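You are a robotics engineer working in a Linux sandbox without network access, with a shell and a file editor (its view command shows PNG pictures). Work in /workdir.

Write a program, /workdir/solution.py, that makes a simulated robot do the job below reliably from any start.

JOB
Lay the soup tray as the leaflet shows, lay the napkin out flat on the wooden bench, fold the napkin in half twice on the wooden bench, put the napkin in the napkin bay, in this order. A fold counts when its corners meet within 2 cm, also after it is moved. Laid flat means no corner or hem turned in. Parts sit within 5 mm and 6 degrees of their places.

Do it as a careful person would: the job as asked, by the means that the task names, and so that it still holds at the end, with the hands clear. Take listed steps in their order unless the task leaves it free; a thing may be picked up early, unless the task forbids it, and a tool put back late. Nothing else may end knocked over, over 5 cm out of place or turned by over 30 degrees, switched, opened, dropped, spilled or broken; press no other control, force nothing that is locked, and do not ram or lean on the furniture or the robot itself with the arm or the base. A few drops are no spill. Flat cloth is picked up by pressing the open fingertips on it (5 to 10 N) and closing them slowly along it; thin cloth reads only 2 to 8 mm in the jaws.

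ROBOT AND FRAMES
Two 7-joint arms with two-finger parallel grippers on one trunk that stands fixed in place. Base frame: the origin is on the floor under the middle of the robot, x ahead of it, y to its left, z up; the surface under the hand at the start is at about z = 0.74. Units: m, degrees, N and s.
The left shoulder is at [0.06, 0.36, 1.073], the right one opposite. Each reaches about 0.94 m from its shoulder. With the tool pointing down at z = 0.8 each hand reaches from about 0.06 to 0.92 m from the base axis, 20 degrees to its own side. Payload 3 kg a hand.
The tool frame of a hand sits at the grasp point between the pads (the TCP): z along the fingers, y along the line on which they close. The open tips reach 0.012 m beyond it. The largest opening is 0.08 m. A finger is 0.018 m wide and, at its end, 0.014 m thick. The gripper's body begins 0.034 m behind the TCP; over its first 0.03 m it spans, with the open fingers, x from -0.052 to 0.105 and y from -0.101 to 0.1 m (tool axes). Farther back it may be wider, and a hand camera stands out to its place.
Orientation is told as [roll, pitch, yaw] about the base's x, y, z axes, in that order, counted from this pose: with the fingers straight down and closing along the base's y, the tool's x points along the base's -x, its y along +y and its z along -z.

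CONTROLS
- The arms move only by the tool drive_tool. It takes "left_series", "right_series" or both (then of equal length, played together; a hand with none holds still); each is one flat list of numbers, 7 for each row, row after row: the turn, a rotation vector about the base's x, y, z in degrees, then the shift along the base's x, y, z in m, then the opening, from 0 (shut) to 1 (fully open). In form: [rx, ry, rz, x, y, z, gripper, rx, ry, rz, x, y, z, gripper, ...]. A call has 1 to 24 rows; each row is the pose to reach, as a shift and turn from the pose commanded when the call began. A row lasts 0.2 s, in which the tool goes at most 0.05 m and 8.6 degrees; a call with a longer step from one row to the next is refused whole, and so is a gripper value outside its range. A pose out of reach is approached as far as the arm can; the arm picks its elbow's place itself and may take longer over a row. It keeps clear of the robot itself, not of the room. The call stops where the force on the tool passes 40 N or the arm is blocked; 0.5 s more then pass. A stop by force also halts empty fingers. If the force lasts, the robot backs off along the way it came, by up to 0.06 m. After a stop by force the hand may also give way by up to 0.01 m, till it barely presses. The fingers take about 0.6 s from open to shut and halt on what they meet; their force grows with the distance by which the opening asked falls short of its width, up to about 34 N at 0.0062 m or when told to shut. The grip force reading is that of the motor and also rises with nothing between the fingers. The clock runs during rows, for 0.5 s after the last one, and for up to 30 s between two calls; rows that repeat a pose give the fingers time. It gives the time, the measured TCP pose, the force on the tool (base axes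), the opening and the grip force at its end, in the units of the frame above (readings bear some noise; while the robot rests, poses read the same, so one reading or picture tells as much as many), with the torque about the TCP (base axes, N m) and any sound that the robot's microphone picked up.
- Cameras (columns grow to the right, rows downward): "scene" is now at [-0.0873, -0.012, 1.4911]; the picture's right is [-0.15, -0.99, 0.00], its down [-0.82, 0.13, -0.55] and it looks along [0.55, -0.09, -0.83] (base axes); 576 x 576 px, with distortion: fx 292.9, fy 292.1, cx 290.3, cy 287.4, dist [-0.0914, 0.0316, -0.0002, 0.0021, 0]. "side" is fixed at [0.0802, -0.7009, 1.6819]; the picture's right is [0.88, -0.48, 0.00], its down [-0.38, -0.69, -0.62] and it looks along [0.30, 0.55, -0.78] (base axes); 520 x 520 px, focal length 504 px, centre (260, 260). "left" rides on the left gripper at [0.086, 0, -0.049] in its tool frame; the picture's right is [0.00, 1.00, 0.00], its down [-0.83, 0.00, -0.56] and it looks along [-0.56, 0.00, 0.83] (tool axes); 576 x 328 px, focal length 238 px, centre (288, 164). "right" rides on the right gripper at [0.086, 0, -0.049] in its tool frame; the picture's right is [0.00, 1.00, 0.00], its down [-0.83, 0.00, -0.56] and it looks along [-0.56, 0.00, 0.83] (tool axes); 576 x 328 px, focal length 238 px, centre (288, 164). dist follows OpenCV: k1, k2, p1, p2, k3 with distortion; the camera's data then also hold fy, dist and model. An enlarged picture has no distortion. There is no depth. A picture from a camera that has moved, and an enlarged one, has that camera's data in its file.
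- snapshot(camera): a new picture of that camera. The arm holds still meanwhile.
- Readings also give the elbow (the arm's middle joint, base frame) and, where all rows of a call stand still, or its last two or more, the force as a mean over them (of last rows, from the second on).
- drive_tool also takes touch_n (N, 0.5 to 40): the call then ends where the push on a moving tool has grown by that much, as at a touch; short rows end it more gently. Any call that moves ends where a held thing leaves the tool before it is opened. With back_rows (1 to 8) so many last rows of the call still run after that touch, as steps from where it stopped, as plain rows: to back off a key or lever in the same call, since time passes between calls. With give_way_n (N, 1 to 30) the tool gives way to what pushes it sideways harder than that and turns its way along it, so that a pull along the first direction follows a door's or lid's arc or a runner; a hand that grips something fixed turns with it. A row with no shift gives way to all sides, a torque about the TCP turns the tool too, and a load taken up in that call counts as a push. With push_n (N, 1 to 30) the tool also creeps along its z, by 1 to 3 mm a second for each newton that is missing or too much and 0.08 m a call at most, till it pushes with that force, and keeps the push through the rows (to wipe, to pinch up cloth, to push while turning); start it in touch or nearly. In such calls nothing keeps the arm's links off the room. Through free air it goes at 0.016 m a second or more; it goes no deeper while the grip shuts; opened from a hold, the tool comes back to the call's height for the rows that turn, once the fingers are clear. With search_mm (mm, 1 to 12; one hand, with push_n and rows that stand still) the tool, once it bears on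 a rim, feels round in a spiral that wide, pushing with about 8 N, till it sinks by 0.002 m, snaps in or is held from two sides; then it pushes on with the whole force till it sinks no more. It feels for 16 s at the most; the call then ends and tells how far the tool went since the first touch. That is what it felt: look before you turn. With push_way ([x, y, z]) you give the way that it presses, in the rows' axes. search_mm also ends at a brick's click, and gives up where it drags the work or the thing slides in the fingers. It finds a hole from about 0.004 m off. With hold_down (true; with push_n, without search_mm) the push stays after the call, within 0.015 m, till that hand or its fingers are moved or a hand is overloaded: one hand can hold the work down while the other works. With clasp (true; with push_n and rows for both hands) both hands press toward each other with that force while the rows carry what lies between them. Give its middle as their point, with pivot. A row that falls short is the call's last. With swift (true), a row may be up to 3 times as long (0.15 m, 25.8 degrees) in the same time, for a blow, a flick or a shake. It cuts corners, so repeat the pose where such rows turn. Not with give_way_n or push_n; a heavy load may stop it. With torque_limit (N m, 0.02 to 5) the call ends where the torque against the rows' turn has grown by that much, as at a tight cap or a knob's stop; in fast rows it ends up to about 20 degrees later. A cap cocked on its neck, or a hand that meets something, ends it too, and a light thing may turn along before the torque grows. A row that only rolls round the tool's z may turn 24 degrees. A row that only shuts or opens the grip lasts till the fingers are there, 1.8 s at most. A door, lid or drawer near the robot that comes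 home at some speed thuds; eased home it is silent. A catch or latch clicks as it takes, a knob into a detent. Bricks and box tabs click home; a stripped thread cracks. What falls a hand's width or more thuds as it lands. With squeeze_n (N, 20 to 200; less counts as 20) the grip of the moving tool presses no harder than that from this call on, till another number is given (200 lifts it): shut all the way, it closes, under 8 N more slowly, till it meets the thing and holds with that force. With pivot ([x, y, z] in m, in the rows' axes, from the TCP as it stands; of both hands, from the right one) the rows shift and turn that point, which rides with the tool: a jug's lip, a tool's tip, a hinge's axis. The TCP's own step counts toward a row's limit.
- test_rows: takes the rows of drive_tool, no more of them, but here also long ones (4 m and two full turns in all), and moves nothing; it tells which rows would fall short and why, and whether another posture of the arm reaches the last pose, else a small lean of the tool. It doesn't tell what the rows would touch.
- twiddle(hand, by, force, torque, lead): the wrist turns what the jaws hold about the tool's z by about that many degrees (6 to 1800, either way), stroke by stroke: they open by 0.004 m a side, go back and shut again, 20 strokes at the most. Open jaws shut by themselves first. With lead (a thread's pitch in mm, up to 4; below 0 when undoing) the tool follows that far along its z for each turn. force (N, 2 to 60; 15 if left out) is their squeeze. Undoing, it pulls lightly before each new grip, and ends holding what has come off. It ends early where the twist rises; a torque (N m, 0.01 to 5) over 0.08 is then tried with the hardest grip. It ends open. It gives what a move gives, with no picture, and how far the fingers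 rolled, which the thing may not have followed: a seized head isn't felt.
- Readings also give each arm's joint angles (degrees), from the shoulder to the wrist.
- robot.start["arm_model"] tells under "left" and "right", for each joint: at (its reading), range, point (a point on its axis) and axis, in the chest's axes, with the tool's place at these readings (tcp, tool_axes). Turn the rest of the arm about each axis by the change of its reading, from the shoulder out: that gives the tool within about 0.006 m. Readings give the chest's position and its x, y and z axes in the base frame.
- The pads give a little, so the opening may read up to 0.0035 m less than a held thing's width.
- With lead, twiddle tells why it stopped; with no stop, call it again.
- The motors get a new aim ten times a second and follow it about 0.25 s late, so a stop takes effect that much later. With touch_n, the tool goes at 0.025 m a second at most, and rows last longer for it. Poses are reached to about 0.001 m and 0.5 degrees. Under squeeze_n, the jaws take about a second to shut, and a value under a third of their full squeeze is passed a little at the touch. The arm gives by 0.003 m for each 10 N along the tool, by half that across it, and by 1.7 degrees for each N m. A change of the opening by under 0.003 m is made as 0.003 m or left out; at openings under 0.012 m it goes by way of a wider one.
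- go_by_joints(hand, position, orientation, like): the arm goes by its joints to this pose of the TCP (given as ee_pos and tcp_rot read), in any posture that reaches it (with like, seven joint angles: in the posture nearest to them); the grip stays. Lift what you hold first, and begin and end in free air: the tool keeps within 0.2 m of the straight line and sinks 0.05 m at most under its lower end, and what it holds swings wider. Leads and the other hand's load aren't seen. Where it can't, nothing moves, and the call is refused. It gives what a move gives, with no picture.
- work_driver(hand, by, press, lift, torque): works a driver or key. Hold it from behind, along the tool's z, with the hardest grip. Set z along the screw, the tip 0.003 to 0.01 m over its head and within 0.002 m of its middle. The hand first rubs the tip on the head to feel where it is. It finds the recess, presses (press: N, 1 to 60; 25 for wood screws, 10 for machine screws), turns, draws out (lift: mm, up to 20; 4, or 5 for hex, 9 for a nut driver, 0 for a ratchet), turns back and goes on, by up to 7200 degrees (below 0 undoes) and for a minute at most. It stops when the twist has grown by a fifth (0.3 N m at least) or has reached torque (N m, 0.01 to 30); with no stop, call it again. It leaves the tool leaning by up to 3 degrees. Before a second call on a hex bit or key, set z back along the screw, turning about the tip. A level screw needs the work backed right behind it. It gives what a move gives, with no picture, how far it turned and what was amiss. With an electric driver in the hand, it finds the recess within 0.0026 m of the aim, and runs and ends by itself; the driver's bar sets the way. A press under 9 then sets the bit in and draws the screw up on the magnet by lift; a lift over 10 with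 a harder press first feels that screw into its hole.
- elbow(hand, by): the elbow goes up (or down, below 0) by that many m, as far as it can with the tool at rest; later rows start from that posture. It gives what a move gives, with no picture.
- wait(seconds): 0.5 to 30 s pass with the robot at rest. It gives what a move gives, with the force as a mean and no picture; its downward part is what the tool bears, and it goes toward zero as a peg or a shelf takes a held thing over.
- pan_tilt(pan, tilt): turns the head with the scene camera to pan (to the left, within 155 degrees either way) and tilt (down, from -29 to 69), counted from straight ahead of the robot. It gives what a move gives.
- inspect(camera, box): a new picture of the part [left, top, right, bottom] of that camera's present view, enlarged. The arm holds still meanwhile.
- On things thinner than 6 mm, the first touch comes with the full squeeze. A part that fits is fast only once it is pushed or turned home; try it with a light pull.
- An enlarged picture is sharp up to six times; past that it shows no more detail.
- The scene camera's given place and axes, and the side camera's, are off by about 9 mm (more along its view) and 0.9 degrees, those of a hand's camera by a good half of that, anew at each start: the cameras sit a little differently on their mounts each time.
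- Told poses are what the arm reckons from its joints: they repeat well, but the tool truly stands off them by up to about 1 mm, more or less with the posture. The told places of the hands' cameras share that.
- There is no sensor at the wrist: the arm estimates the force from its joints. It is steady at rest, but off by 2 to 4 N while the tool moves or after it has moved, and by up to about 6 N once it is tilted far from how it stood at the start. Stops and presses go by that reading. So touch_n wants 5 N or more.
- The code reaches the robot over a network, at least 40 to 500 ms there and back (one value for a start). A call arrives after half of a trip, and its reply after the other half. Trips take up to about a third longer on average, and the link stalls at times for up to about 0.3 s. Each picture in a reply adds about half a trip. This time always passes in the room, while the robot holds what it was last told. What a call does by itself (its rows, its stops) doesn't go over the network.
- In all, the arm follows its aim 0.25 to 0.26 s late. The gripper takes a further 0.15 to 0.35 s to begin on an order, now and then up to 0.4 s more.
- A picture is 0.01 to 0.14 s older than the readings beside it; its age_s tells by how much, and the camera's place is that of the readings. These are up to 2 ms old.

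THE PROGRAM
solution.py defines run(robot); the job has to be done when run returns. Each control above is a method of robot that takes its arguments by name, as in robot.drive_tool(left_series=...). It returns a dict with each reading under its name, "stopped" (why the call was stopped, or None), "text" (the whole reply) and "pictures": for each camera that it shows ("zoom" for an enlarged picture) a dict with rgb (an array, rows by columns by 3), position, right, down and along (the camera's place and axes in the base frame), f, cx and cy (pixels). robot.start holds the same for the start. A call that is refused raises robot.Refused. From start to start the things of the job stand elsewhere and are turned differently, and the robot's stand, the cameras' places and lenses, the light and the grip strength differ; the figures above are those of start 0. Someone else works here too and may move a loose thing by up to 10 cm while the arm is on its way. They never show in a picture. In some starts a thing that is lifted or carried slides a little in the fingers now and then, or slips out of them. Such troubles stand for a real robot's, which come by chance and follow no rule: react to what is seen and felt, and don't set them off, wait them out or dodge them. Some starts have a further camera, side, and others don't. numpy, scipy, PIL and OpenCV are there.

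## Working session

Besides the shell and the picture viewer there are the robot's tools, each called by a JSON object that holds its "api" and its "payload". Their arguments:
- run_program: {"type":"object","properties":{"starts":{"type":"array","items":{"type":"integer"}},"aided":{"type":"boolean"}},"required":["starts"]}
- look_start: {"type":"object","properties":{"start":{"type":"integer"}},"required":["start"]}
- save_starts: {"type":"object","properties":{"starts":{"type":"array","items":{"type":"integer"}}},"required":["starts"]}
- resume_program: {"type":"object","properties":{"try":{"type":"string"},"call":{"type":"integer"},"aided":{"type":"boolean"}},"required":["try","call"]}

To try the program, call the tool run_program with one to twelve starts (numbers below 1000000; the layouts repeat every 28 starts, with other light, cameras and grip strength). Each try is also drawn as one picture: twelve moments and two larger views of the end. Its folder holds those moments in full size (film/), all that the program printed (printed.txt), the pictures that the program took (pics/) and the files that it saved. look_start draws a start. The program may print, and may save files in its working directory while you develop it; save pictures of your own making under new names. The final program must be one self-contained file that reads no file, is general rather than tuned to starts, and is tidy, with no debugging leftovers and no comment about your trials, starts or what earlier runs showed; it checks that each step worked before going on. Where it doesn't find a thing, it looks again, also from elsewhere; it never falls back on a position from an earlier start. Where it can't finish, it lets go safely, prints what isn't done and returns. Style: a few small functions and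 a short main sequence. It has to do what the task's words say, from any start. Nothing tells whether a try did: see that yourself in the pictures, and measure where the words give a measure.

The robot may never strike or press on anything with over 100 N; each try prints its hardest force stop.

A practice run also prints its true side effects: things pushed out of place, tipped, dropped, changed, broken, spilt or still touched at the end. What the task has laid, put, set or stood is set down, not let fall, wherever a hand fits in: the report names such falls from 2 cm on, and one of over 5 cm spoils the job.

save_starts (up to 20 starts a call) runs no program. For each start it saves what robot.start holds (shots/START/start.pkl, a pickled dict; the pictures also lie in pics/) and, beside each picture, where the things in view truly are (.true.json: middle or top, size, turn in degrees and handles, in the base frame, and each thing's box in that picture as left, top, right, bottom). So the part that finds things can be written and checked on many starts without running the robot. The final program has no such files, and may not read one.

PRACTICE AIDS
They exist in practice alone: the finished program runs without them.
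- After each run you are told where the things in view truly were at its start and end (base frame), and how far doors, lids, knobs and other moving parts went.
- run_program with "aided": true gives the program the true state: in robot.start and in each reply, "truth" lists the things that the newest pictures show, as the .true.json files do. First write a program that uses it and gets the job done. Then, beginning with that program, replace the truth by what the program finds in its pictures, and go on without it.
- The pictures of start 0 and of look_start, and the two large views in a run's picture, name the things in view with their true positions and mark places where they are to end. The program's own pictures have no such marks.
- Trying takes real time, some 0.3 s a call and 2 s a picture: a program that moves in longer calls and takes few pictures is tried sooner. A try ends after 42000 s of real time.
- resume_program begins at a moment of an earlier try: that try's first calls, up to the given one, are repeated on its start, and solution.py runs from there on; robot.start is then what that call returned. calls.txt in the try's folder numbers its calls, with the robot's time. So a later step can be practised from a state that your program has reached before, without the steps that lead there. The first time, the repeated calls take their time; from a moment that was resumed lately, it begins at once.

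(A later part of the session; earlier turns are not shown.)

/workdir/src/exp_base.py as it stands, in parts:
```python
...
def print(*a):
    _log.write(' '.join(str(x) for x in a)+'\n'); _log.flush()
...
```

```bash
cd /workdir; cat > dev/t68.py <<'E'
"""per fold sequence: S0 diagonals, ear readings, S1 gaps, S2/S3 gaps, heights and grips"""
import sys,re,glob,numpy as np
def seqs(runs):
  for r in runs:
    for d in sorted(glob.glob('/workdir/runs/%s_start*'%r)):
        cur=None; ears={}; v=0
        for l in open(d+'/log.txt').read().splitlines():
            K=np.array(eval(m[1])) if (m:=re.search(r' K (\[\[.*\]\])',l)) else None
            if m:=re.match(r'  view (\d+)',l): v=int(m[1])
            if m:=re.match(r'EAR v(\d+) gap (\S+) out(\S+) K(\d) z(\S+)',l): ears[int(m[4])]=(float(m[2]),int(m[1]))
            if l.startswith('STAGE 0'):
                if cur: yield cur
                cur=dict(run=d.split('/')[-1],ears=dict(ears),K0=K,v0=v,face=[],trouble='')
            elif cur and l.startswith('STAGE'): cur['K'+l[6]]=K; cur['v'+l[6]]=v
            elif cur and l.startswith('  face') and 'K3' not in cur and not cur['trouble']: cur['face'].append(float(re.search(r'\((\S+)',l)[1])*1000)
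            elif cur and l.startswith('TROUBLE') and not cur['trouble'] and not cur.get('done'): cur['trouble']=l[8:]
            elif cur and l.startswith(('DONE','STEP lay the nap')): cur['done']=1
        if cur: yield cur
def D(K): return np.linalg.norm(K[:,None]-K,axis=2)
def gap1(K): return np.sort(D(K),1)[:,1].max()
if __name__=='__main__':
  for c in seqs(sys.argv[1:]):
    if c.get('K1') is None: continue
    s='%-12s d13 %d g13 %s S1 %2d'%(c['run'].replace('start',''),D(c['K0'])[1,3],[c['ears'].get(k,(-1,))[0] for k in (1,3)],gap1(c['K1']))
    for n in '23':
        if c.get('K'+n) is not None:
            K=c['K'+n]; s+=' |S%s v%d %2d xy%2d z%s'%(n,c['v'+n],D(K).max(),D(K[:,:2]).max(),','.join(str(int(z)) for z in K[:,2]-(740 if n=='2' else 746)))
    print(s,'w',c['face'],c['trouble'][4:18])
E
python dev/t68.py 083 089 092 095 101 103 | sed 's/g13 \[-1, -1\] //'
```

```text
083_0        d13 420 S1 32 |S2 v93 30 xy30 z1,0,7,5 |S3 v98 11 xy 9 z1,0,6,7 w [2.3, 3.4] napkin did not
083_0        d13 398 S1 26 |S2 v118 36 xy33 z5,18,13,1 |S3 v123 27 xy27 z2,16,14,2 w [2.4, 3.4] 
083_1        d13 423 S1  8 |S2 v107  9 xy 9 z2,2,3,1 |S3 v112  8 xy 8 z2,3,4,1 w [2.5, 3.2] 
083_12       d13 394 S1  8 |S2 v94 16 xy 9 z6,1,1,16 |S3 v99 16 xy10 z6,2,1,14 w [2.2, 3.2] 
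083_15       d13 431 S1  9 |S2 v81 11 xy10 z3,1,4,4 |S3 v86  6 xy 6 z3,1,5,4 w [2.2, 3.2] napkin did not
083_15       d13 426 S1 11 |S2 v108  9 xy 9 z1,2,4,1 |S3 v113  9 xy 9 z2,3,5,1 w [2.3, 3.2] 
083_20       d13 424 S1  8 |S2 v56 10 xy10 z1,1,7,2 |S3 v61  6 xy 6 z1,1,4,2 w [9.1, 3.4] 
083_20       d13 424 S1 21 |S2 v76 23 xy22 z3,8,18,0 |S3 v83 14 xy14 z1,1,2,0 w [2.4, 3.6] 
083_20       d13 411 S1 19 |S2 v101 86 xy86 z1,1,1,1 w [2.6] second fold is
083_20       d13 407 S1 10 |S2 v115 15 xy 9 z2,2,17,13 |S3 v120 16 xy12 z3,1,17,13 w [2.6, 3.4] 
083_21       d13 417 S1 15 |S2 v100 23 xy23 z13,5,1,1 |S3 v105 33 xy30 z1,3,7,15 w [2.2, 3.0] napkin did not
083_22       d13 401 S1 24 |S2 v83 24 xy24 z1,2,1,4 |S3 v88 16 xy16 z5,8,8,7 w [2.3, 3.2] 
083_3        d13 426 S1  6 |S2 v75 14 xy11 z4,1,1,11 |S3 v80 11 xy 6 z4,2,1,11 w [2.0, 3.1] napkin did not
083_3        d13 422 S1  4 |S2 v97 44 xy39 z34,1,2,3 |S3 v102 18 xy18 z3,1,2,3 w [2.0, 3.1] 
083_3        d13 420 S1 28 |S2 v120 26 xy26 z6,0,1,3 |S3 v125 22 xy20 z11,0,1,2 w [2.4, 3.1] 
083_7        d13 401 S1 25 |S2 v66 23 xy23 z6,2,7,6 |S3 v71 22 xy22 z6,2,8,7 w [11.0, 3.2] 
089_26       d13 427 S1  8 |S2 v101  8 xy 8 z5,1,2,4 |S3 v109 141 xy138 z32,4,12,25 w [2.0, 4.4] napkin did not
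089_26       d13 421 S1  9 |S2 v130 13 xy10 z4,3,1,12 |S3 v135 28 xy28 z1,2,3,1 w [2.4, 9.5] 
089_34       d13 424 S1 17 |S2 v98 17 xy17 z1,1,3,1 |S3 v103 19 xy18 z1,1,4,2 w [2.6, 3.5] 
089_49       d13 424 S1  7 |S2 v115  9 xy 9 z1,1,4,2 |S3 v120 27 xy27 z2,3,2,2 w [2.6, 3.2] 
089_49       d13 420 S1  6 |S2 v140 24 xy12 z1,1,22,1 |S3 v150 75 xy75 z5,15,18,7 w [2.6, 3.2] napkin did not
092_24       d13 422 S1  7 |S2 v35  7 xy 7 z3,1,1,1 |S3 v40  8 xy 7 z1,2,4,6 w [2.7, 3.6] 
092_24       d13 426 S1  4 |S2 v65  8 xy 7 z6,4,2,1 |S3 v70 28 xy28 z10,12,14,13 w [2.4, 3.3] 
092_26       d13 420 S1  8 |S2 v37 18 xy 9 z1,18,6,5 |S3 v42 18 xy18 z11,10,5,5 w [2.4, 3.1] 
092_26       d13 430 S1  7 |S2 v62 89 xy89 z2,1,2,1 w [2.0] second fold is
092_34       d13 427 S1  5 w [8.8] napkin could n
092_34       d13 414 S1 18 |S2 v69 18 xy13 z1,6,19,4 |S3 v74 11 xy10 z1,1,6,3 w [2.3, 3.3] 
092_38       d13 417 S1 51 |S2 v29 58 xy52 z1,3,5,28 |S3 v34 24 xy24 z2,2,1,1 w [2.4, 3.2] 
092_45       d13 414 S1  9 |S2 v44  9 xy 9 z3,1,3,2 |S3 v49 11 xy11 z5,1,1,2 w [2.2, 3.5] 
092_49       d13 423 S1 63 |S2 v24 70 xy69 z1,2,3,14 |S3 v29 72 xy72 z6,2,1,1 w [2.3, 2.9] 
092_49       d13 427 S1 11 |S2 v71  9 xy 6 z9,8,1,2 |S3 v76 15 xy15 z1,1,4,2 w [2.3, 3.2] 
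095_24       d13 421 S1  8 |S2 v33  5 xy 5 z3,1,1,2 |S3 v38  8 xy 8 z4,1,1,2 w [2.7, 3.3] 
095_24       d13 424 S1  7 |S2 v65  7 xy 5 z1,4,3,8 |S3 v70 14 xy14 z1,5,3,5 w [2.4, 3.3] 
095_25       d13 421 S1 12 |S2 v28 22 xy22 z15,3,1,1 |S3 v33 22 xy14 z19,3,1,0 w [10.4, 3.7] 
095_26       d13 429 S1  8 |S2 v33 11 xy11 z8,3,5,1 |S3 v38 13 xy 9 z12,3,3,1 w [2.0, 3.1] 
095_27       d13 416 S1 25 |S2 v39 24 xy24 z2,1,1,0 |S3 v44 25 xy25 z3,1,1,0 w [2.3, 3.2] 
095_32       d13 414 S1 23 |S2 v31 23 xy22 z8,4,4,0 |S3 v36 25 xy21 z16,9,11,0 w [2.2, 3.4] 
095_32       d13 424 S1 24 |S2 v60 24 xy24 z14,2,1,0 |S3 v65 21 xy21 z14,3,4,0 w [2.2, 3.2] 
095_39       d13 400 S1 18 w [] hand cannot ge
095_41       d13 395 S1 21 |S2 v25 29 xy23 z8,2,2,20 |S3 v30 17 xy16 z5,8,9,15 w [2.4, 3.6] 
095_46       d13 428 S1  3 |S2 v34 11 xy 4 z12,1,3,12 |S3 v39 12 xy10 z8,1,4,8 w [2.2, 3.1] 
095_49       d13 415 S1 10 |S2 v57 13 xy 8 z7,11,14,1 |S3 v62 12 xy 7 z4,10,13,1 w [2.3, 3.2] 
095_51       d13 431 S1  2 |S2 v26  8 xy 7 z5,4,1,1 |S3 v31  9 xy 8 z12,14,13,7 w [2.3, 3.3] 
095_51       d13 413 S1 12 |S2 v54 17 xy13 z7,12,1,1 |S3 v59 25 xy 8 z18,25,1,5 w [2.3, 3.3] napkin did not
095_51       d13 416 S1 13 |S2 v78 30 xy30 z5,4,5,3 |S3 v83 25 xy24 z9,9,10,3 w [2.3, 3.3] 
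101_32       d13 422 g13 [1.6, 2.1] S1  9 |S2 v50 46 xy46 z12,1,4,6 |S3 v55 38 xy38 z3,1,2,2 w [2.4, 3.6] 
101_35       d13 429 g13 [1.7, 1.8] S1  5 |S2 v30  9 xy 8 z2,1,4,4 |S3 v35  9 xy 9 z1,1,4,3 w [10.6, 3.1] 
101_40       d13 416 g13 [1.0, 4.1] S1 17 |S2 v39 12 xy 8 z5,1,13,5 |S3 v44 15 xy10 z4,1,12,4 w [2.3, 3.5] 
101_43       d13 426 g13 [1.9, 1.6] S1  5 |S2 v63 12 xy 8 z1,3,13,9 |S3 v68 10 xy 9 z1,2,7,6 w [2.3, 3.1] 
101_44       d13 410 g13 [2.4, 2.3] S1  6 |S2 v59 10 xy 7 z1,1,1,8 w [2.3, 37.3] fingers missed
101_46       d13 421 g13 [4.0, 5.1] S1  7 |S2 v37 27 xy27 z12,5,5,1 w [8.5, 13.2] fingers missed
101_48       d13 414 g13 [3.2, 3.8] S1 47 w [] first fold is 
101_48       d13 425 g13 [2.2, 2.6] S1  5 |S2 v60 21 xy20 z2,2,11,1 |S3 v65  8 xy 8 z1,2,4,0 w [2.2, 3.3] 
103_25       d13 427 g13 [1.6, 2.1] S1  3 |S2 v70  4 xy 4 z1,1,3,2 |S3 v75  6 xy 4 z1,1,6,3 w [2.3, 3.2] napkin did not
103_32       d13 428 g13 [4.6, 1.5] S1  4 |S2 v32 17 xy11 z15,1,1,2 |S3 v37 29 xy25 z22,0,1,1 w [2.6, 6.2] 
103_33       d13 424 g13 [3.3, 1.9] S1 15 |S2 v33 10 xy 6 z1,10,1,1 |S3 v38 11 xy 8 z1,11,1,2 w [2.4, 3.3] 
103_33       d13 424 g13 [2.9, 3.2] S1  8 |S2 v74 11 xy10 z2,6,1,2 |S3 v79  8 xy 8 z2,8,1,3 w [2.4, 3.3] 
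103_35       d13 426 g13 [4.3, 2.1] S1  3 |S2 v63 167 xy167 z2,1,1,31 w [2.0] second fold is
103_40       d13 429 g13 [1.9, 1.7] S1  9 |S2 v33 34 xy34 z3,2,30,5 |S3 v38 40 xy40 z2,1,24,3 w [2.3, 3.5] 
103_40       d13 419 g13 [1.7, 2.0] S1 29 |S2 v64 33 xy30 z16,15,23,8 |S3 v69 38 xy38 z5,3,12,8 w [2.3, 13.0] 
103_41       d13 429 g13 [1.5, 0.7] S1  4 |S2 v44 57 xy50 z29,1,1,1 |S3 v49 38 xy24 z31,1,2,1 w [2.6, 4.3] 
103_44       d13 430 g13 [1.9, 2.1] S1  6 |S2 v78 13 xy13 z7,1,2,1 |S3 v83 15 xy14 z7,2,3,1 w [2.3, 3.4] 
103_46       d13 424 g13 [2.5, 3.6] S1  8 |S2 v74 11 xy 9 z1,2,7,6 |S3 v79  6 xy 6 z1,2,3,5 w [2.3, 3.2] 
103_48       d13 420 g13 [3.0, 4.1] S1 19 |S2 v47 26 xy20 z1,1,18,17 |S3 v52 22 xy22 z2,1,7,5 w [2.2, 3.3] 
103_49       d13 415 g13 [2.3, 2.1] S1 47 |S2 v29 48 xy46 z1,5,14,1 |S3 v34 22 xy22 z1,2,5,1 w [2.3, 3.2] 
103_49       d13 428 g13 [2.5, 1.4] S1  6 |S2 v70  7 xy 7 z1,1,4,2 |S3 v75  7 xy 7 z2,1,5,3 w [9.9, 3.2] 
```

```bash
cd /workdir && wc -l part/*.py && cat part/85_folding.py
```

```text
    69 part/10_basics.py
    98 part/20_views.py
   164 part/25_arms.py
   126 part/30_tray.py
    93 part/40_ware.py
   162 part/45_find.py
   238 part/50_bench.py
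   228 part/60_laying.py
   128 part/70_napkin.py
   317 part/80_holding.py
   290 part/82_spreading.py
   199 part/85_folding.py
    39 part/90_main.py
  2151 total


# ---------------------------------------------------------------- folding the napkin

# A folded napkin is taken by its faces where it juts out over the bench's left edge, ASIDE from its corners.
JUT, ASIDE = 0.025, 0.066
# The way of the fold from hanging free to lying: how far it is from its end, how high, and how far the hands lean.
DRAPE = [(0.215, 0.165, 38), (0.195, 0.137, 38), (0.15, 0.124, 38), (0.11, 0.095, 38), (0.07, 0.06, 38), (0.04, 0.035, 38), (0, 0.035, 38)]


def drape(end):
    return [end.poses(PLEAT + FOOT - back, z, tilt) for back, z, tilt in DRAPE]


def plan_fold(bench, corners, last):
    """The middle line by which the flat napkin is best taken, rather the one that halves the hem held last, and where it is to end."""
    def cost(end):
        middle = end.middle - SIDE / 4 * towards(end.way)
        is_clear = is_free(bench, relief, on_tray([*middle, end.way], box((-0.09, -0.155, 0), (0.085, 0.155, 0), 0.03)), 0.008)
        sliding, way = effort(relief, {"left": fingertips(middle + 0.08 * towards(end.line), 0.014, tool(0))}), drape(end)
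        leaning = max(abs(rotation[2, 0]) for poses in way for _, rotation in poses.values())
        return (max(awkwardness(relief, poses) for poses in way) + crossing(end, PLEAT + FOOT) / 2 + sliding + 20 * leaning
                + abs(end.line - 90) / 4 + 8 * (bench.left - middle[1]) + 100 * (not is_clear))

    relief, holds = bench.relief(), creases(corners)
    hold = min(holds, key=lambda hold: hold_effort(relief, hold) + (6 * (towards(hold.line) @ towards(last.line)) ** 2 if last else 0))
    ends = [Hold((x, bench.left - y), line, side, hold.half) for x in np.arange(0.51, 0.68, 0.02) for y in np.arange(0.17, 0.33, 0.03)
            for line in (70, 80, 90) for side in (-1, 1)]
    end = min(ends, key=cost)
    note("fold 1", str(hold), hold_effort(relief, hold), str(end), cost(end), "last", str(last))  # DEV
    return next(other for other in holds if other.side == end.side and abs(other.line - hold.line) < 1), end


def fold_once(bench, sheet, last):
    """Lift the flat napkin by its middle line and lay it down with both halves together.

    Returns the strip and the way that its open edge faces.
    """
    arms, (hold, end) = bench.arms, plan_fold(bench, sheet.corners(90), last)
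    hover(bench, hold.astride(0.045), GAPE)
    hold = take(arms, hold, np.zeros(2))
    end = hold.to(end.middle, end.line)
    carry(arms, hold, end, PLEAT + FOOT - DRAPE[0][0], *DRAPE[0][1:])
    stopped = arms.go(*drape(end)[1:], step=0.02, hold=1)
    note_cloth(arms, "draped")  # DEV
    require(not stopped and holding(arms) == list(HANDS), "the napkin could not be laid down folded")
    let_slip(bench, {hand: position - 0.03 * rotation[:, 2] for hand, (position, rotation) in drape(end)[-1].items()})
    strip = look_at_napkin(bench, end.middle - SIDE / 4 * towards(end.way), 0.3)
    note("strip", sides_of(strip.corners(end.line)), strip.share)  # DEV
    note_fold(1)  # DEV
    require(np.all(abs(sides_of(strip.corners(end.line)) - [SIDE, SIDE / 2, SIDE, SIDE / 2]) < 0.014), "the first fold is not even")
    return strip, end.way + 180


def slide(bench, start, end, spin):
    """Press the open left fingertips on the napkin and draw it along, turning it by spin."""
    arms = bench.arms
    hover(bench, {"left": fingertips(start, 0.014, tool(-spin / 2))}, 0.05)
    press(arms, ["left"])
    z = arms.pose("left")[0][2]
    arms.go({"left": (at(end, z), tool(spin / 2))}, rows=int(max(distance(start, end) / 0.012, abs(spin) / 4)) + 1, hold=2, push_n=7)
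    withdraw(bench)


def bring_to_edge(bench, sheet, way):
    """Slide the napkin till its side that faces way juts out. Returns its corners, those of that side first and as if level."""
    corners = sheet.corners(way + 90)
    lengths = sides_of(corners)[[3, 1], None]
    nearest, farthest = np.interp(bench.left, (0.54, 0.69), (0.53, 0.44)), np.interp(bench.left, (0.59, 0.69), (0.6, 0.48))
    for _ in range(6):
        along = unit((corners[:2] - corners[:1:-1]).sum(0))
        corners[:2] = corners[:1:-1] + lengths * along
        front, spin = corners[:2].mean(0), (270 - heading(along)) % 360 - 180
        note("edge", front[1] - bench.left, spin, corners)  # DEV
        if abs(front[1] - bench.left - JUT) < 0.005 and abs(spin) < 7 and front[0] < farthest + 0.02:
            return corners
        start = front - 0.07 * along
        end = np.array([np.clip(start[0], nearest, farthest), bench.left + JUT - 0.07])
        slide(bench, start, end, spin)
        corners = look_at_napkin(bench, end + [0, 0.07 - lengths.mean() / 2], 0.2 + lengths.mean() / 2.3).corners(180)
    raise Unfinished("the napkin could not be brought to the bench's edge")


def take_by_faces(bench, corners, side, aside):
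    """Grip the drooping side from below and above, near its far (side 1) or near corner. Returns where the fingertips are."""
    arms, along = bench.arms, unit((corners[:2] - corners[:1:-1]).sum(0))
    way, xy = heading(along), corners[int(side < 0)] + side * aside * unit(corners[1] - corners[0])
    xy += along * (bench.left + 0.0025 - xy[1]) / along[1]

    def jaws(out, z, opening):
        return {"left": (*fingertips(xy + (out - opening / 4) * along, z + 0.433 * opening, tool(way - 90), way, 60), opening)}

    bench.travel("left", *jaws(0.08, 0.07, 0.07)["left"])
    stopped = (arms.go(jaws(0.06, -0.028, 0.07), jaws(0.003, -0.028, 0.07), step=0.03, hold=1)
               or arms.go(jaws(0.001, -0.002, 0.04), jaws(0, 0, 0.008), rows=4))
    if not stopped:
        arms.shut(["left"])
    note_snap(arms, "face", None, ["left"])  # DEV
    if stopped or holding(arms) != ["left"]:
        arms.go({"left": (None, None, 0.07)}, rows=3, hold=1)
        arms.go({"left": (arms.pose("left")[0] + at(0.06 * along, 0),)}, jaws(0.08, 0.07, 0.07), step=0.02)
        raise Unfinished("the fingers missed the napkin")
    return xy


def let_slip(bench, away):
    """Open the fingers wide under the napkin's edge and draw each hand away to its position."""
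    bench.arms.go({hand: (None, None, GAPE) for hand in away}, rows=4, hold=2)
    note_cloth(bench.arms, "open")  # DEV
    bench.arms.go({hand: (position,) for hand, position in away.items()}, step=0.012, hold=1)
    withdraw(bench)


def fold_again(bench, strip, side):
    """Take the strip's left end by its faces and roll it over onto its right end."""
    arms, corners = bench.arms, bring_to_edge(bench, strip, 90)
    start, back = take_by_faces(bench, corners, side, ASIDE), unit((corners[:1:-1] - corners[:2]).sum(0))
    way, end = heading(back), 2 * (corners.mean(0) - start) @ back - 0.01
    arc = [fingertips(start + run * back, z, tool(way + 90), way, tilt) for run, z, tilt in (
        (0.01, 0.02, -56), (0.04, 0.05, -25), (0.09, 0.075, 10), (0.14, 0.08, 35), (end - 0.035, 0.07, 40), (end - 0.007, 0.055, 40),
        (end, 0.035, 40))]
    note("arc", bench.relief().crowding(hand_points(GAPE) @ arc[-1][1].T + arc[-1][0]))  # DEV
    stopped = arms.go(*({"left": pose} for pose in arc), step=0.02, hold=1)
    note_snap(arms, "turned", None, ["left"])  # DEV
    require(not stopped and holding(arms) == ["left"], "the napkin could not be turned over")
    let_slip(bench, {"left": arc[-1][0] - 0.03 * arc[-1][1][:, 2]})
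    quarter = look_at_napkin(bench, corners.mean(0) + SIDE / 4 * back, 0.26)
    note("quarter", sides_of(quarter.corners(90)), quarter.share)  # DEV
    note_fold(2)  # DEV
    require(np.all(abs(sides_of(quarter.corners(90)) - SIDE / 2) < 0.017), "the second fold is not even")
    return quarter


def plan_bay(bench, hang, aside):
    """The poses that lay the napkin into the bay, same side up, and leave it; it hangs so far below the fingers, so far to one side."""
    def poses(way, tilt):
        end = on_tray(bench.tray, BAY) + (hang - SIDE / 4 - 0.01) * towards(way) + 0.75 * aside * towards(way - 90)
        steps = [(-hang - 0.008, 0.27), (-hang - 0.008, hang + 0.02), (-hang, hang - 0.002), (-hang / 2 + 0.012, hang / 2 + 0.022),
                 (0, 0.025 + max(tilt, 0) / 2000), (0.045, 0.055)]
        return [fingertips(end + run * towards(way), z + FLOOR - BENCH, tool(way - 90), way, tilt) for run, z in steps]

    def cost(option):
        way = poses(*option)
        strained = max(strain("left", *pose) for pose in way[1:])
        crowding = max(relief.crowding(hand_points(GAPE) @ rotation.T + position) for position, rotation in way[2:])
        return crowding + 1.5 * strained ** 2 + 40 * max(strained - 0.9, 0) + (40 - option[1]) / 8

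    relief = bench.relief()
    options = list(itertools.product(bench.tray[2] + np.arange(0, 360, 90), (40, 33, 26, 18, 10, 0, -12)))
    note("bay", min(options, key=cost), min(map(cost, options)))  # DEV
    return poses(*min(options, key=cost))


def put_in_bay(bench, quarter, side):
    """Take the folded napkin by its faces next to its corners, and lay it into the bay."""
    arms, corners = bench.arms, bring_to_edge(bench, quarter, 90 - 90 * side)
    bench.follow_tray("left", bench.view("left", bench.tray, 0.34, heading(at(bench.tray, 0) - SHOULDER["left"]), 10))
    start = take_by_faces(bench, corners, side, 0.045)
    way = heading((corners[:2] - corners[:1:-1]).sum(0))
    poses = plan_bay(bench, (start - corners[2:].mean(0)) @ towards(way), (start - corners.mean(0)) @ towards(way - 90))
    lift = [fingertips(start - back * towards(way), z, tool(way - 90), way, tilt) for back, z, tilt in ((0.005, 0.03, 50), (0.08, 0.12, 15), (0.12, 0.27, 0))]
    arms.go(*({"left": pose} for pose in lift), step=0.025)
    bench.travel("left", *eased("left", *poses[0]))
    note_cloth(arms, "over bay")  # DEV
    stopped = arms.go({"left": poses[1]}, step=0.035, hold=3) or arms.go(*({"left": pose} for pose in poses[2:-1]), step=0.015, hold=1)
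    note_snap(arms, "in bay", None, ["left"])  # DEV
    require(not stopped and holding(arms) == ["left"], "the napkin could not be carried")
    let_slip(bench, {"left": poses[-1][0]})


def check_bay(bench):
    """See that the napkin lies folded within its bay."""
    sheet = look_at_napkin(bench, on_tray(bench.tray, BAY), 0.26)
    corners, reach = sheet.corners(bench.tray[2]), abs(in_tray(bench.tray, sheet.outline) - BAY).max()
    note("laid", sides_of(corners), reach)  # DEV
    note_fold(3)  # DEV
    note_quarter(bench, corners)  # DEV
    require(reach < 0.11 and 0.1 < sides_of(corners).min() and sides_of(corners).max() < 0.185, "the napkin did not come to lie well in its bay")


def serve_napkin(bench):
    """Spread, fold and put away the napkin; whatever does not come out well is begun anew."""
    squares, near = survey(bench), (0.8, bench.left - 0.2)
    bench.travel("right", *STANDBY)
    for _ in range(6):
        sheet, last = spread(bench, squares, near)
        note_fold(0)  # DEV
        try:
            strip, way = fold_once(bench, sheet, last)
            side = np.sign(towards(way)[0])
            bench.rest("right")
            put_in_bay(bench, fold_again(bench, strip, side), side)
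            check_bay(bench)
            return bench.rest("left")
        except Unfinished as trouble:
            note("TROUBLE", trouble)  # DEV
            withdraw(bench)
            near = sheet.middle
    raise Unfinished("the napkin could not be folded evenly")
```

```bash
cd /workdir && cat part/80_holding.py part/90_main.py
```

```text
# ---------------------------------------------------------------- handling the napkin

# The fingers, opened by GAPE, gather a pleat that is PLEAT wide, FOOT from the hem and INSET from the corner.
GAPE, PLEAT, FOOT, INSET = 0.046, 0.038, 0.019, 0.011
PUSH, FIRM_PUSH, PLUMB = 9, 16, [0, 0, -1]
DROP = SIDE - PLEAT - FOOT
HANG = DROP + 0.035
# A lay by two hands: how far the hands are out from its end, how high, and how far they lean.
# It begins SWEEP behind, so that the lower hem is brushed along the bench.
SWEEP, AMIDST = DROP + 0.06, 0.12
SLOPE = [(0.015 - SWEEP, DROP - 0.005, 0), (-0.228, 0.223, 0), (-0.167, 0.165, 0), (-0.107, 0.108, -17), (-0.047, 0.05, -34)]
LANDING = [(-0.01, 0.03, -34), (-0.003, 0.022, -31), (0, 0.014, -27), (0, 0.009, -22), (0, 0.007, 5)]
STANDBY = (np.array([0.38, -0.18, 1.03]), tool(60))


def fingertips(xy, z, rotation, way=0, tilt=0):
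    """The pose with the fingertips z above this place of the bench and the hand leant by tilt towards way."""
    rotation = turn(at(towards(way + 90), 0), tilt) @ rotation
    return at(xy, BENCH + z) - 0.012 * rotation[:, 2], rotation


class Hold:
    """Both hands at a hem, half a span from its middle. line runs from right to left hand, way out over the hem."""

    def __init__(self, middle, line, side, half):
        self.middle, self.line, self.side, self.half, self.way = np.asarray(middle), line, side, half, line + 90 * side
        self.ends = dict(zip(HANDS, middle + half * np.outer([1, -1], towards(line))))

    @classmethod
    def between(cls, a, b, inset=0.0):
        """The hold on the hem from a to b that has the cloth on its left."""
        line = (heading(b - a) + 22) % 180 - 22
        return cls((a + b) / 2, line, -np.sign(towards(line) @ (b - a)), distance(a, b) / 2 - inset)

    def to(self, middle, line):
        return Hold(middle, line, self.side, self.half)

    def within(self, hem, shift):
        """This hold on that wider one: at its right end (shift -1), in its middle (0) or at its left end (1)."""
        return self.to(hem.middle + shift * (hem.half - self.half) * towards(hem.line), hem.line)

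    def wider(self, by):
        return Hold(self.middle, self.line, self.side, self.half + by)

    def reversed(self):
        """The hold that has the shut fingers in the same places and faces the other way."""
        return Hold(self.middle - 2 * (PLEAT + FOOT) * towards(self.way), self.line, -self.side, self.half)

    def corners(self):
        return dict(zip(HANDS, self.middle + (self.half + INSET) * np.outer([1, -1], towards(self.line))))

    def lean(self, hand, xy, z=0.0, tilt=0):
        """How far this hand leans away from the other one at this place, for room and reach."""
        reach = max(distance(xy + 0.207 * np.sin(np.radians(a)) * towards(self.way), SHOULDER[hand]) for a in (tilt, max(tilt, 0)))
        return max(15 * ramp(self.half, 0.11, 0.06), 20 * ramp(reach, 0.765, 0.83),
                   22 * ramp(self.half, 0.125, 0.09) * ramp(self.line, 85, 60) * (z > 0.085))

    def poses(self, out=0.0, z=0.0, tilt=0, opening=0.0):
        """The inner fingers behind the pleat, or so far out from there. The hands lean about the cloth that they grip."""
        poses = {}
        for hand, outward in zip(HANDS, (self.line, self.line + 180)):
            xy = self.ends[hand] + (out + opening / 2 - PLEAT - FOOT) * towards(self.way)
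            lean = self.lean(hand, xy, z, tilt)
            offset = 0.009 * np.sin(np.radians(lean))
            pose = fingertips(xy - offset * towards(outward), z + offset, tool(outward + 180, -lean), self.way, tilt)
            poses[hand] = eased(hand, *pose) if z > 0.05 else pose
        return poses

    def footed(self):
        """The hold, drawn in till the lowest edge of each leaning finger is where its middle was."""
        left, right = (0.007 * ramp(self.lean(hand, xy - (FOOT + PLEAT / 2) * towards(self.way)), 0, 10) for hand, xy in self.ends.items())
        return Hold(self.middle + (right - left) / 2 * towards(self.line), self.line, self.side, self.half - (left + right) / 2)

    def astride(self, z, tilt=0):
        """The open fingers over the place of the pleat."""
        return self.footed().poses((PLEAT - GAPE) / 2, z, tilt, GAPE)

    def __str__(self):  # DEV
        return _fmt((self.middle, float(self.line), int(self.side), self.half))  # DEV


def awkwardness(relief, poses):
    """The cost of these poses by room, by reach, and by how near the right hand is to the left shoulder."""
    cost = 0
    for hand, (position, rotation) in poses.items():
        strained = strain(hand, position, rotation)
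        cost += relief.crowding(hand_points(GAPE) @ rotation.T + position) + 1.5 * strained ** 2 + 40 * max(strained - 0.9, 0)
    return cost + (150 * max(0.34 - off_left_shoulder(*poses["right"], (0, 0.207)), 0) if "right" in poses else 0)


def off_left_shoulder(position, rotation, backs=(0.207,)):
    """How far the wrist, or the nearest of these places behind the fingers, is from the left shoulder."""
    return min(distance(position - back * rotation[:, 2], SHOULDER["left"]) for back in backs)


def effort(relief, poses):
    """The cost of pressing in these poses; near its shoulder the left arm judders when it presses on cloth."""
    apart = off_left_shoulder(*poses["left"]) if "left" in poses else 1
    return awkwardness(relief, poses) + 100 * max(0.475 - apart, 0) + 700 * max(0.415 - apart, 0)


def crossing(hold, out=0.0):
    """The cost of the right arm's coming near the left one, with the hands so far out from this hold."""
    x, y = hold.middle + (out - PLEAT - FOOT) * towards(hold.way)
    excess = [(y - 0.26 - 0.0042 * hold.line) / 0.025, (x - 0.56 - 0.006 * hold.line) / 0.03, (20 - hold.line) / 20, (hold.line - 120) / 20]
    return np.sum(np.maximum(excess, 0) ** 2)


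def hold_effort(relief, hold):
    return effort(relief, hold.astride(0.008)) + crossing(hold)


def hang_effort(hold, out):
    """The cost of holding the napkin up so far out from this hold."""
    poses = hold.poses(out, HANG)
    stretched, (x, y, _) = max(stretch(hand, *pose) for hand, pose in poses.items()), poses["right"][0]
    return 40 * max(stretched - 0.75, 0) + crossing(hold, out) / 2 + 500 * (max(0.26 - x, 0) + max(y - 0.39, 0))


def is_free(bench, relief, points, margin):
    """Whether all these places are on the bare bench."""
    on_bench = (points[:, 0] > bench.front + margin) & (points[:, 1] < bench.left - margin)
    return on_bench.all() and relief.grown[(-1, *cells(points))].max() < BENCH + 0.005


def creases(corners):
    """The holds that pinch the flat napkin up along one of its two middle lines, to be drawn out to either side."""
    middles = (corners + np.roll(corners, -1, 0)) / 2
    holds = [Hold.between(middles[k], middles[k - 2], INSET) for k in range(4)]
    return [hold.to(hold.middle + (FOOT + PLEAT / 2) * towards(hold.way), hold.line) for hold in holds]


def survey(bench, pitch=0.025):
    """The places where the napkin can be spread: for each, by the way that a hem faces, its cost, its hold and the cost of halving it."""
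    relief, squares = bench.relief(), []
    points = box((-0.155, -0.155, 0), (0.155, 0.155, 0), 0.03)
    for x, y, slope in itertools.product(np.arange(0.18, 0.4, pitch), np.arange(0.17, 0.46, pitch), range(0, 90, 10)):
        middle = np.array([bench.front + x, bench.left - y])
        if is_free(bench, relief, on_tray([*middle, slope], points), 0.015):
            corners = middle + SIDE / 2 ** 0.5 * towards(slope - 45 + np.arange(0, 360, 90)).T
            hems = [Hold.between(corners[k], corners[k - 3], INSET) for k in range(4)]
            halving = [hold_effort(relief, hold) for hold in creases(corners)[:2]]
            squares.append({slope + 90 * k: (hold_effort(relief, hem), hem, halving[k % 2]) for k, hem in enumerate(hems)})
    return squares if len(squares) > 120 or pitch < 0.015 else survey(bench, pitch / 2)


def holding(arms):
    return [hand for hand in HANDS if arms.opening[hand] == 0 and 0.0006 < arms.width(hand) < 0.03]


def has_brought(arms, poses, within):
    """Whether both hands are this near to their poses and still hold the cloth."""
    return holding(arms) == list(HANDS) and all(np.linalg.norm(arms.pose(hand)[0] - poses[hand][0]) < within for hand in HANDS)


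def hover(bench, poses, opening):
    """Bring the hands to these poses from above, one after the other and each in its natural posture."""
    arms, middle = bench.arms, np.mean([position for position, _ in poses.values()], axis=0)
    for hand, (position, rotation) in poses.items():
        above = eased(hand, at(position + 0.05 * unit(position - middle), BENCH + 0.17), rotation)
        bench.travel(hand, *above, opening)
        arms.repose(hand, *above)
    lower = {hand: (at(position, max(position[2], BENCH + 0.06)), rotation) for hand, (position, rotation) in poses.items()}
    require(not arms.go(lower, poses, hold=1), "the hands cannot get to the napkin")


def press(arms, hands):
    """Let the fingertips sink from just above the cloth till they bear on it."""
    for rows, push in ((5, 7), (3, PUSH), (3, PUSH), (3, PUSH), (3, PUSH)):
        before = [arms.pose(hand)[0][2] for hand in hands]
        require(not arms.go({hand: () for hand in hands}, rows=rows, push_n=push, push_way=PLUMB), "the fingers met something hard")
        if push == PUSH and all(z - arms.pose(hand)[0][2] < 0.0015 or arms.state[hand + "_contact_force"][2] > 7 for z, hand in zip(before, hands)):
            break
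    require(all(arms.pose(hand)[0][2] < BENCH + 0.037 for hand in hands), "something hard lies under the napkin")


def work_fingers(arms, hands, opening, outward, push=PUSH):
    """Open or close the fingers slowly while they press; with outward, only the finger on that side moves."""
    goal = {}
    for hand in hands:
        position, rotation = arms.pose(hand)
        goal[hand] = position + (opening - arms.opening[hand]) / 2 * (rotation[:2, 1] @ outward) * rotation[:, 1], None, opening
    arms.go(goal, rows=10, hold=2 * (opening > 0.012), push_n=push, push_way=PLUMB)


def pinch(arms, hands, outward):
    """Press the open fingertips on the cloth, close them slowly along it and grip what they have gathered."""
    press(arms, hands)
    work_fingers(arms, hands, 0.008, outward)
    arms.go({hand: (arms.pose(hand)[0] + 0.001 * UP, None, 0.0) for hand in hands}, hold=2)
    if any(arms.state[hand + "_grip_force"] < 15 for hand in hands):
        arms.go({hand: (arms.pose(hand)[0] + 0.002 * UP,) for hand in hands}, hold=3)
    if weak := [hand for hand in holding(arms) if arms.state[hand + "_grip_force"] < 8]:
        arms.go({hand: (None, None, 0.014) for hand in weak}, hold=1)
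        arms.go({hand: (None, None, 0.0) for hand in weak}, hold=4)
        note("WEAK", weak, [arms.state[hand + "_grip_force"] for hand in weak])  # DEV
    note_cloth(arms, "pinched")  # DEV
    arms.misses = 0 if holding(arms) == list(hands) else arms.misses + 1
    if arms.misses and len(hands) == 2:
        press(arms, hands)
        work_fingers(arms, hands, GAPE, outward)
    require(not arms.misses, "the fingers missed the napkin")


def lower_cloth(bench, hands):
    """Lower the cloth that these hands hold onto the bench, well in from its edges. Returns why that stopped, or None."""
    relief, poses = bench.relief(), {hand: bench.arms.pose(hand) for hand in hands}
    middle = np.mean([position for position, _ in poses.values()], axis=0)
    shift = (middle[2] > BENCH + 0.1) * at(np.clip(middle[:2], (bench.front + 0.2, -1), (1, bench.left - 0.13)) - middle[:2], 0)
    drop = max(-max(relief.rise(hand_points(GAPE) @ r.T + p + shift)[1] for p, r in poses.values()) - 0.006, 0)
    return bench.arms.go(*({hand: (p + shift - z * UP,) for hand, (p, _) in poses.items()} for z in (0, drop)), step=0.03)


def part_arms(arms):
    """Give room to arms that are in each other's way."""
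    for hand, shift in (("left", (0, 0.05, 0.03)), ("right", (0, -0.04, 0.005))):
        stopped = arms.go({hand: (arms.pose(hand)[0] + shift,)}, step=0.02)
        note("PART", hand, stopped)  # DEV


def withdraw(bench):
    """Set down any cloth that is still held, open the fingers, and take the hands up and the right one away."""
    arms = bench.arms
    if holding(arms) and lower_cloth(bench, holding(arms)) and holding(arms) == list(HANDS):
        arms.go({"right": (None, None, 0.03)}, rows=3)
        bench.travel("right", *STANDBY)
        lower_cloth(bench, ["left"])
    if holding(arms):
        arms.go({hand: (None, None, 0.03) for hand in holding(arms)}, rows=3)
    for _ in range(4):
        low = {hand: arms.pose(hand) for hand in HANDS if arms.pose(hand)[0][2] < BENCH + 0.12}
        lift = [{hand: (at(position, BENCH + heights[hand]) - 0.02 * rotation[:, 2],) for hand, (position, rotation) in low.items()}
                for heights in ({"left": 0.08, "right": 0.08}, {"left": 0.17, "right": 0.11})]
        if not low or not arms.go(*lift, rows=2) or arms.pose("right")[0][1] < 0.15:
            break
        part_arms(arms)
    if arms.pose("right")[0][1] > STANDBY[0][1] + 0.02:
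        bench.travel("right", *STANDBY)


def aim_at_corners(bench, hold):
    """The hold on the two corners that the hands' cameras show about at those of this one."""
    corners = [Sheet(bench.look(hand), xy, BENCH + 0.001).corner_near(xy, (hold.way, heading(xy - hold.middle)))
               for hand, xy in hold.corners().items()]
    note_corners(hold, corners)  # DEV
    require(all(corner is not None for corner in corners), "the napkin's corners are not where they should be")
    return Hold((corners[0] + corners[1]) / 2, heading(corners[0] - corners[1]), hold.side, distance(*corners) / 2 - INSET)


def take(arms, hold, outward):
    """Pinch up a pleat with both hands; after a miss, with more weight on one finger or the other. Returns the hold that they have."""
    tilt = (0, 0.7, -0.7)[arms.misses % 3]
    require(not arms.go(hold.astride(0.012, tilt), hold=1), "the hands cannot get to the napkin")
    pinch(arms, HANDS, outward)
    return hold.footed()


def carry(arms, hold, end, out, height, tilt=0):
    """Turn the hold till the arms do not cross, lift the napkin to this height, and bring it so far out from this end."""
    way = [hold.poses(z=0.04)]
    if hold.line < (55 if height > 0.2 else 35):
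        pivot = hold.ends["right"] + 0.3 * (end.middle - hold.middle)
        way += [hold.to(pivot + hold.half * towards(line), line).poses(z=0.09) for line in np.linspace(hold.line, 60, 4)[1:]]
        hold = hold.to(pivot + hold.half * towards(60), 60)
    start = hold.to(hold.middle - (height - 0.2) * 0.7 * towards(hold.way), hold.line)
    shift = end.middle + out * towards(end.way) - start.middle
    shares = np.linspace(0, 1, int(max(abs(end.line - start.line) / 15, np.linalg.norm(shift) / 0.08)) + 2)
    way += [end.to(start.middle + s * shift, start.line + s * (end.line - start.line)).poses(0, height, s * tilt) for s in shares]
    if arms.go(*way, step=0.04, hold=2) and holding(arms) == list(HANDS):
        arms.go(way[-1], step=0.04)
    note_cloth(arms, "hang")  # DEV
    if not has_brought(arms, way[-1], 0.025):
        arms.go(start.poses(z=min(arms.pose("left")[0][2] - BENCH, height)), step=0.04)
        raise Unfinished("the napkin could not be carried")


def widest(hold):
    """The hold, as wide as drawing its hem taut can make it."""
    return hold.wider(min(0.03, SIDE / 2 - INSET + 0.008 - hold.half))


def draw_taut(arms, end, out):
    """Move the hands apart till the hem between them is taut. Returns the hold with that span."""
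    def span(poses):
        return distance(*(position for position, _ in poses))

    def reached():
        return wide.wider((span(map(arms.pose, HANDS)) - span(wide.poses(out, HANG).values())) / 2)

    wide = widest(end)
    arms.go(wide.poses(out, HANG), step=0.0015, touch_n=5)
    if 0 < (short := SIDE / 2 - INSET + 0.004 - reached().half) < 0.008:
        arms.go(reached().wider(short).poses(out, HANG), step=0.001, touch_n=5)
    note("taut", end.half, reached().half - end.half, arms.state["stopped"] is not None)  # DEV
    return reached().wider(-0.001)


def shake(arms, hold, out):
    """Shake the hanging napkin, so that what is turned in at its lower hem falls open."""
    note_cloth(arms, "unshaken")  # DEV
    arms.go(*5 * [hold.poses(out + 0.07, HANG), hold.poses(out - 0.07, HANG)], hold.poses(out, HANG), step=0.15, hold=3, swift=True)
    note_cloth(arms, "shaken")  # DEV


def set_down(arms, end):
    """Set the held hem down with its foot outwards, step back with the inner fingers, and draw the pleat flat with the outer ones."""
    outward = towards(end.way)
    arms.go(*(end.poses(*step) for step in LANDING), step=0.02, hold=1)
    require(has_brought(arms, end.poses(*LANDING[-1]), 0.01), "the napkin could not be set down")
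    press(arms, HANDS)
    work_fingers(arms, HANDS, 0.036, -outward)
    level = {hand: (arms.pose(hand)[0] + at(0.001 * outward, -0.002), rotation) for hand, (_, rotation) in end.poses().items()}
    arms.go(level, rows=3, hold=3, push_n=FIRM_PUSH, push_way=PLUMB)
    work_fingers(arms, HANDS, 0.078, outward, FIRM_PUSH)
    note_snap(arms, "opened", end)  # DEV


# ---------------------------------------------------------------- the job

def look_round(bench):
    """Find the tray with each hand's camera, the bench's edges, the leaflet and the tableware."""
    bench.rest("right")
    bench.find_tray("left")
    bench.find_edges()
    bench.rest("left")
    bench.find_tray("right")
    bench.find_leaflet()
    bench.find_pieces(WARE)


def stand_clear(bench):
    """Set down whatever is still held and take both hands away."""
    arms = bench.arms
    if bench.held:
        descend(arms, "right", at(arms.pose("right")[0], BENCH + 0.012), arms.pose("right")[1])
        let_go(arms, min(WIDTHS[bench.held.kind] + 0.009, FULLY_OPEN))
        bench.held = None
    for step in (withdraw, lambda bench: bench.rest("right"), lambda bench: bench.rest("left")):
        with contextlib.suppress(Unfinished):
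            step(bench)


def run(robot):
    bench = Bench(Arms(robot))
    steps = [(look_round, "find the things"), (lay_tray, "lay the tray"),
             (serve_napkin, "lay the napkin flat, fold it twice and put it in its bay"), (check_tray, "check the tray once more")]
    try:
        while steps:
            steps[0][0](bench)
            note_step(bench, steps[0][1])  # DEV
            steps.pop(0)
    except (Unfinished, robot.Refused) as trouble:
        print(f"Stopped, because {trouble}. Not done:", "; ".join(name for _, name in steps))
    stand_clear(bench)
```

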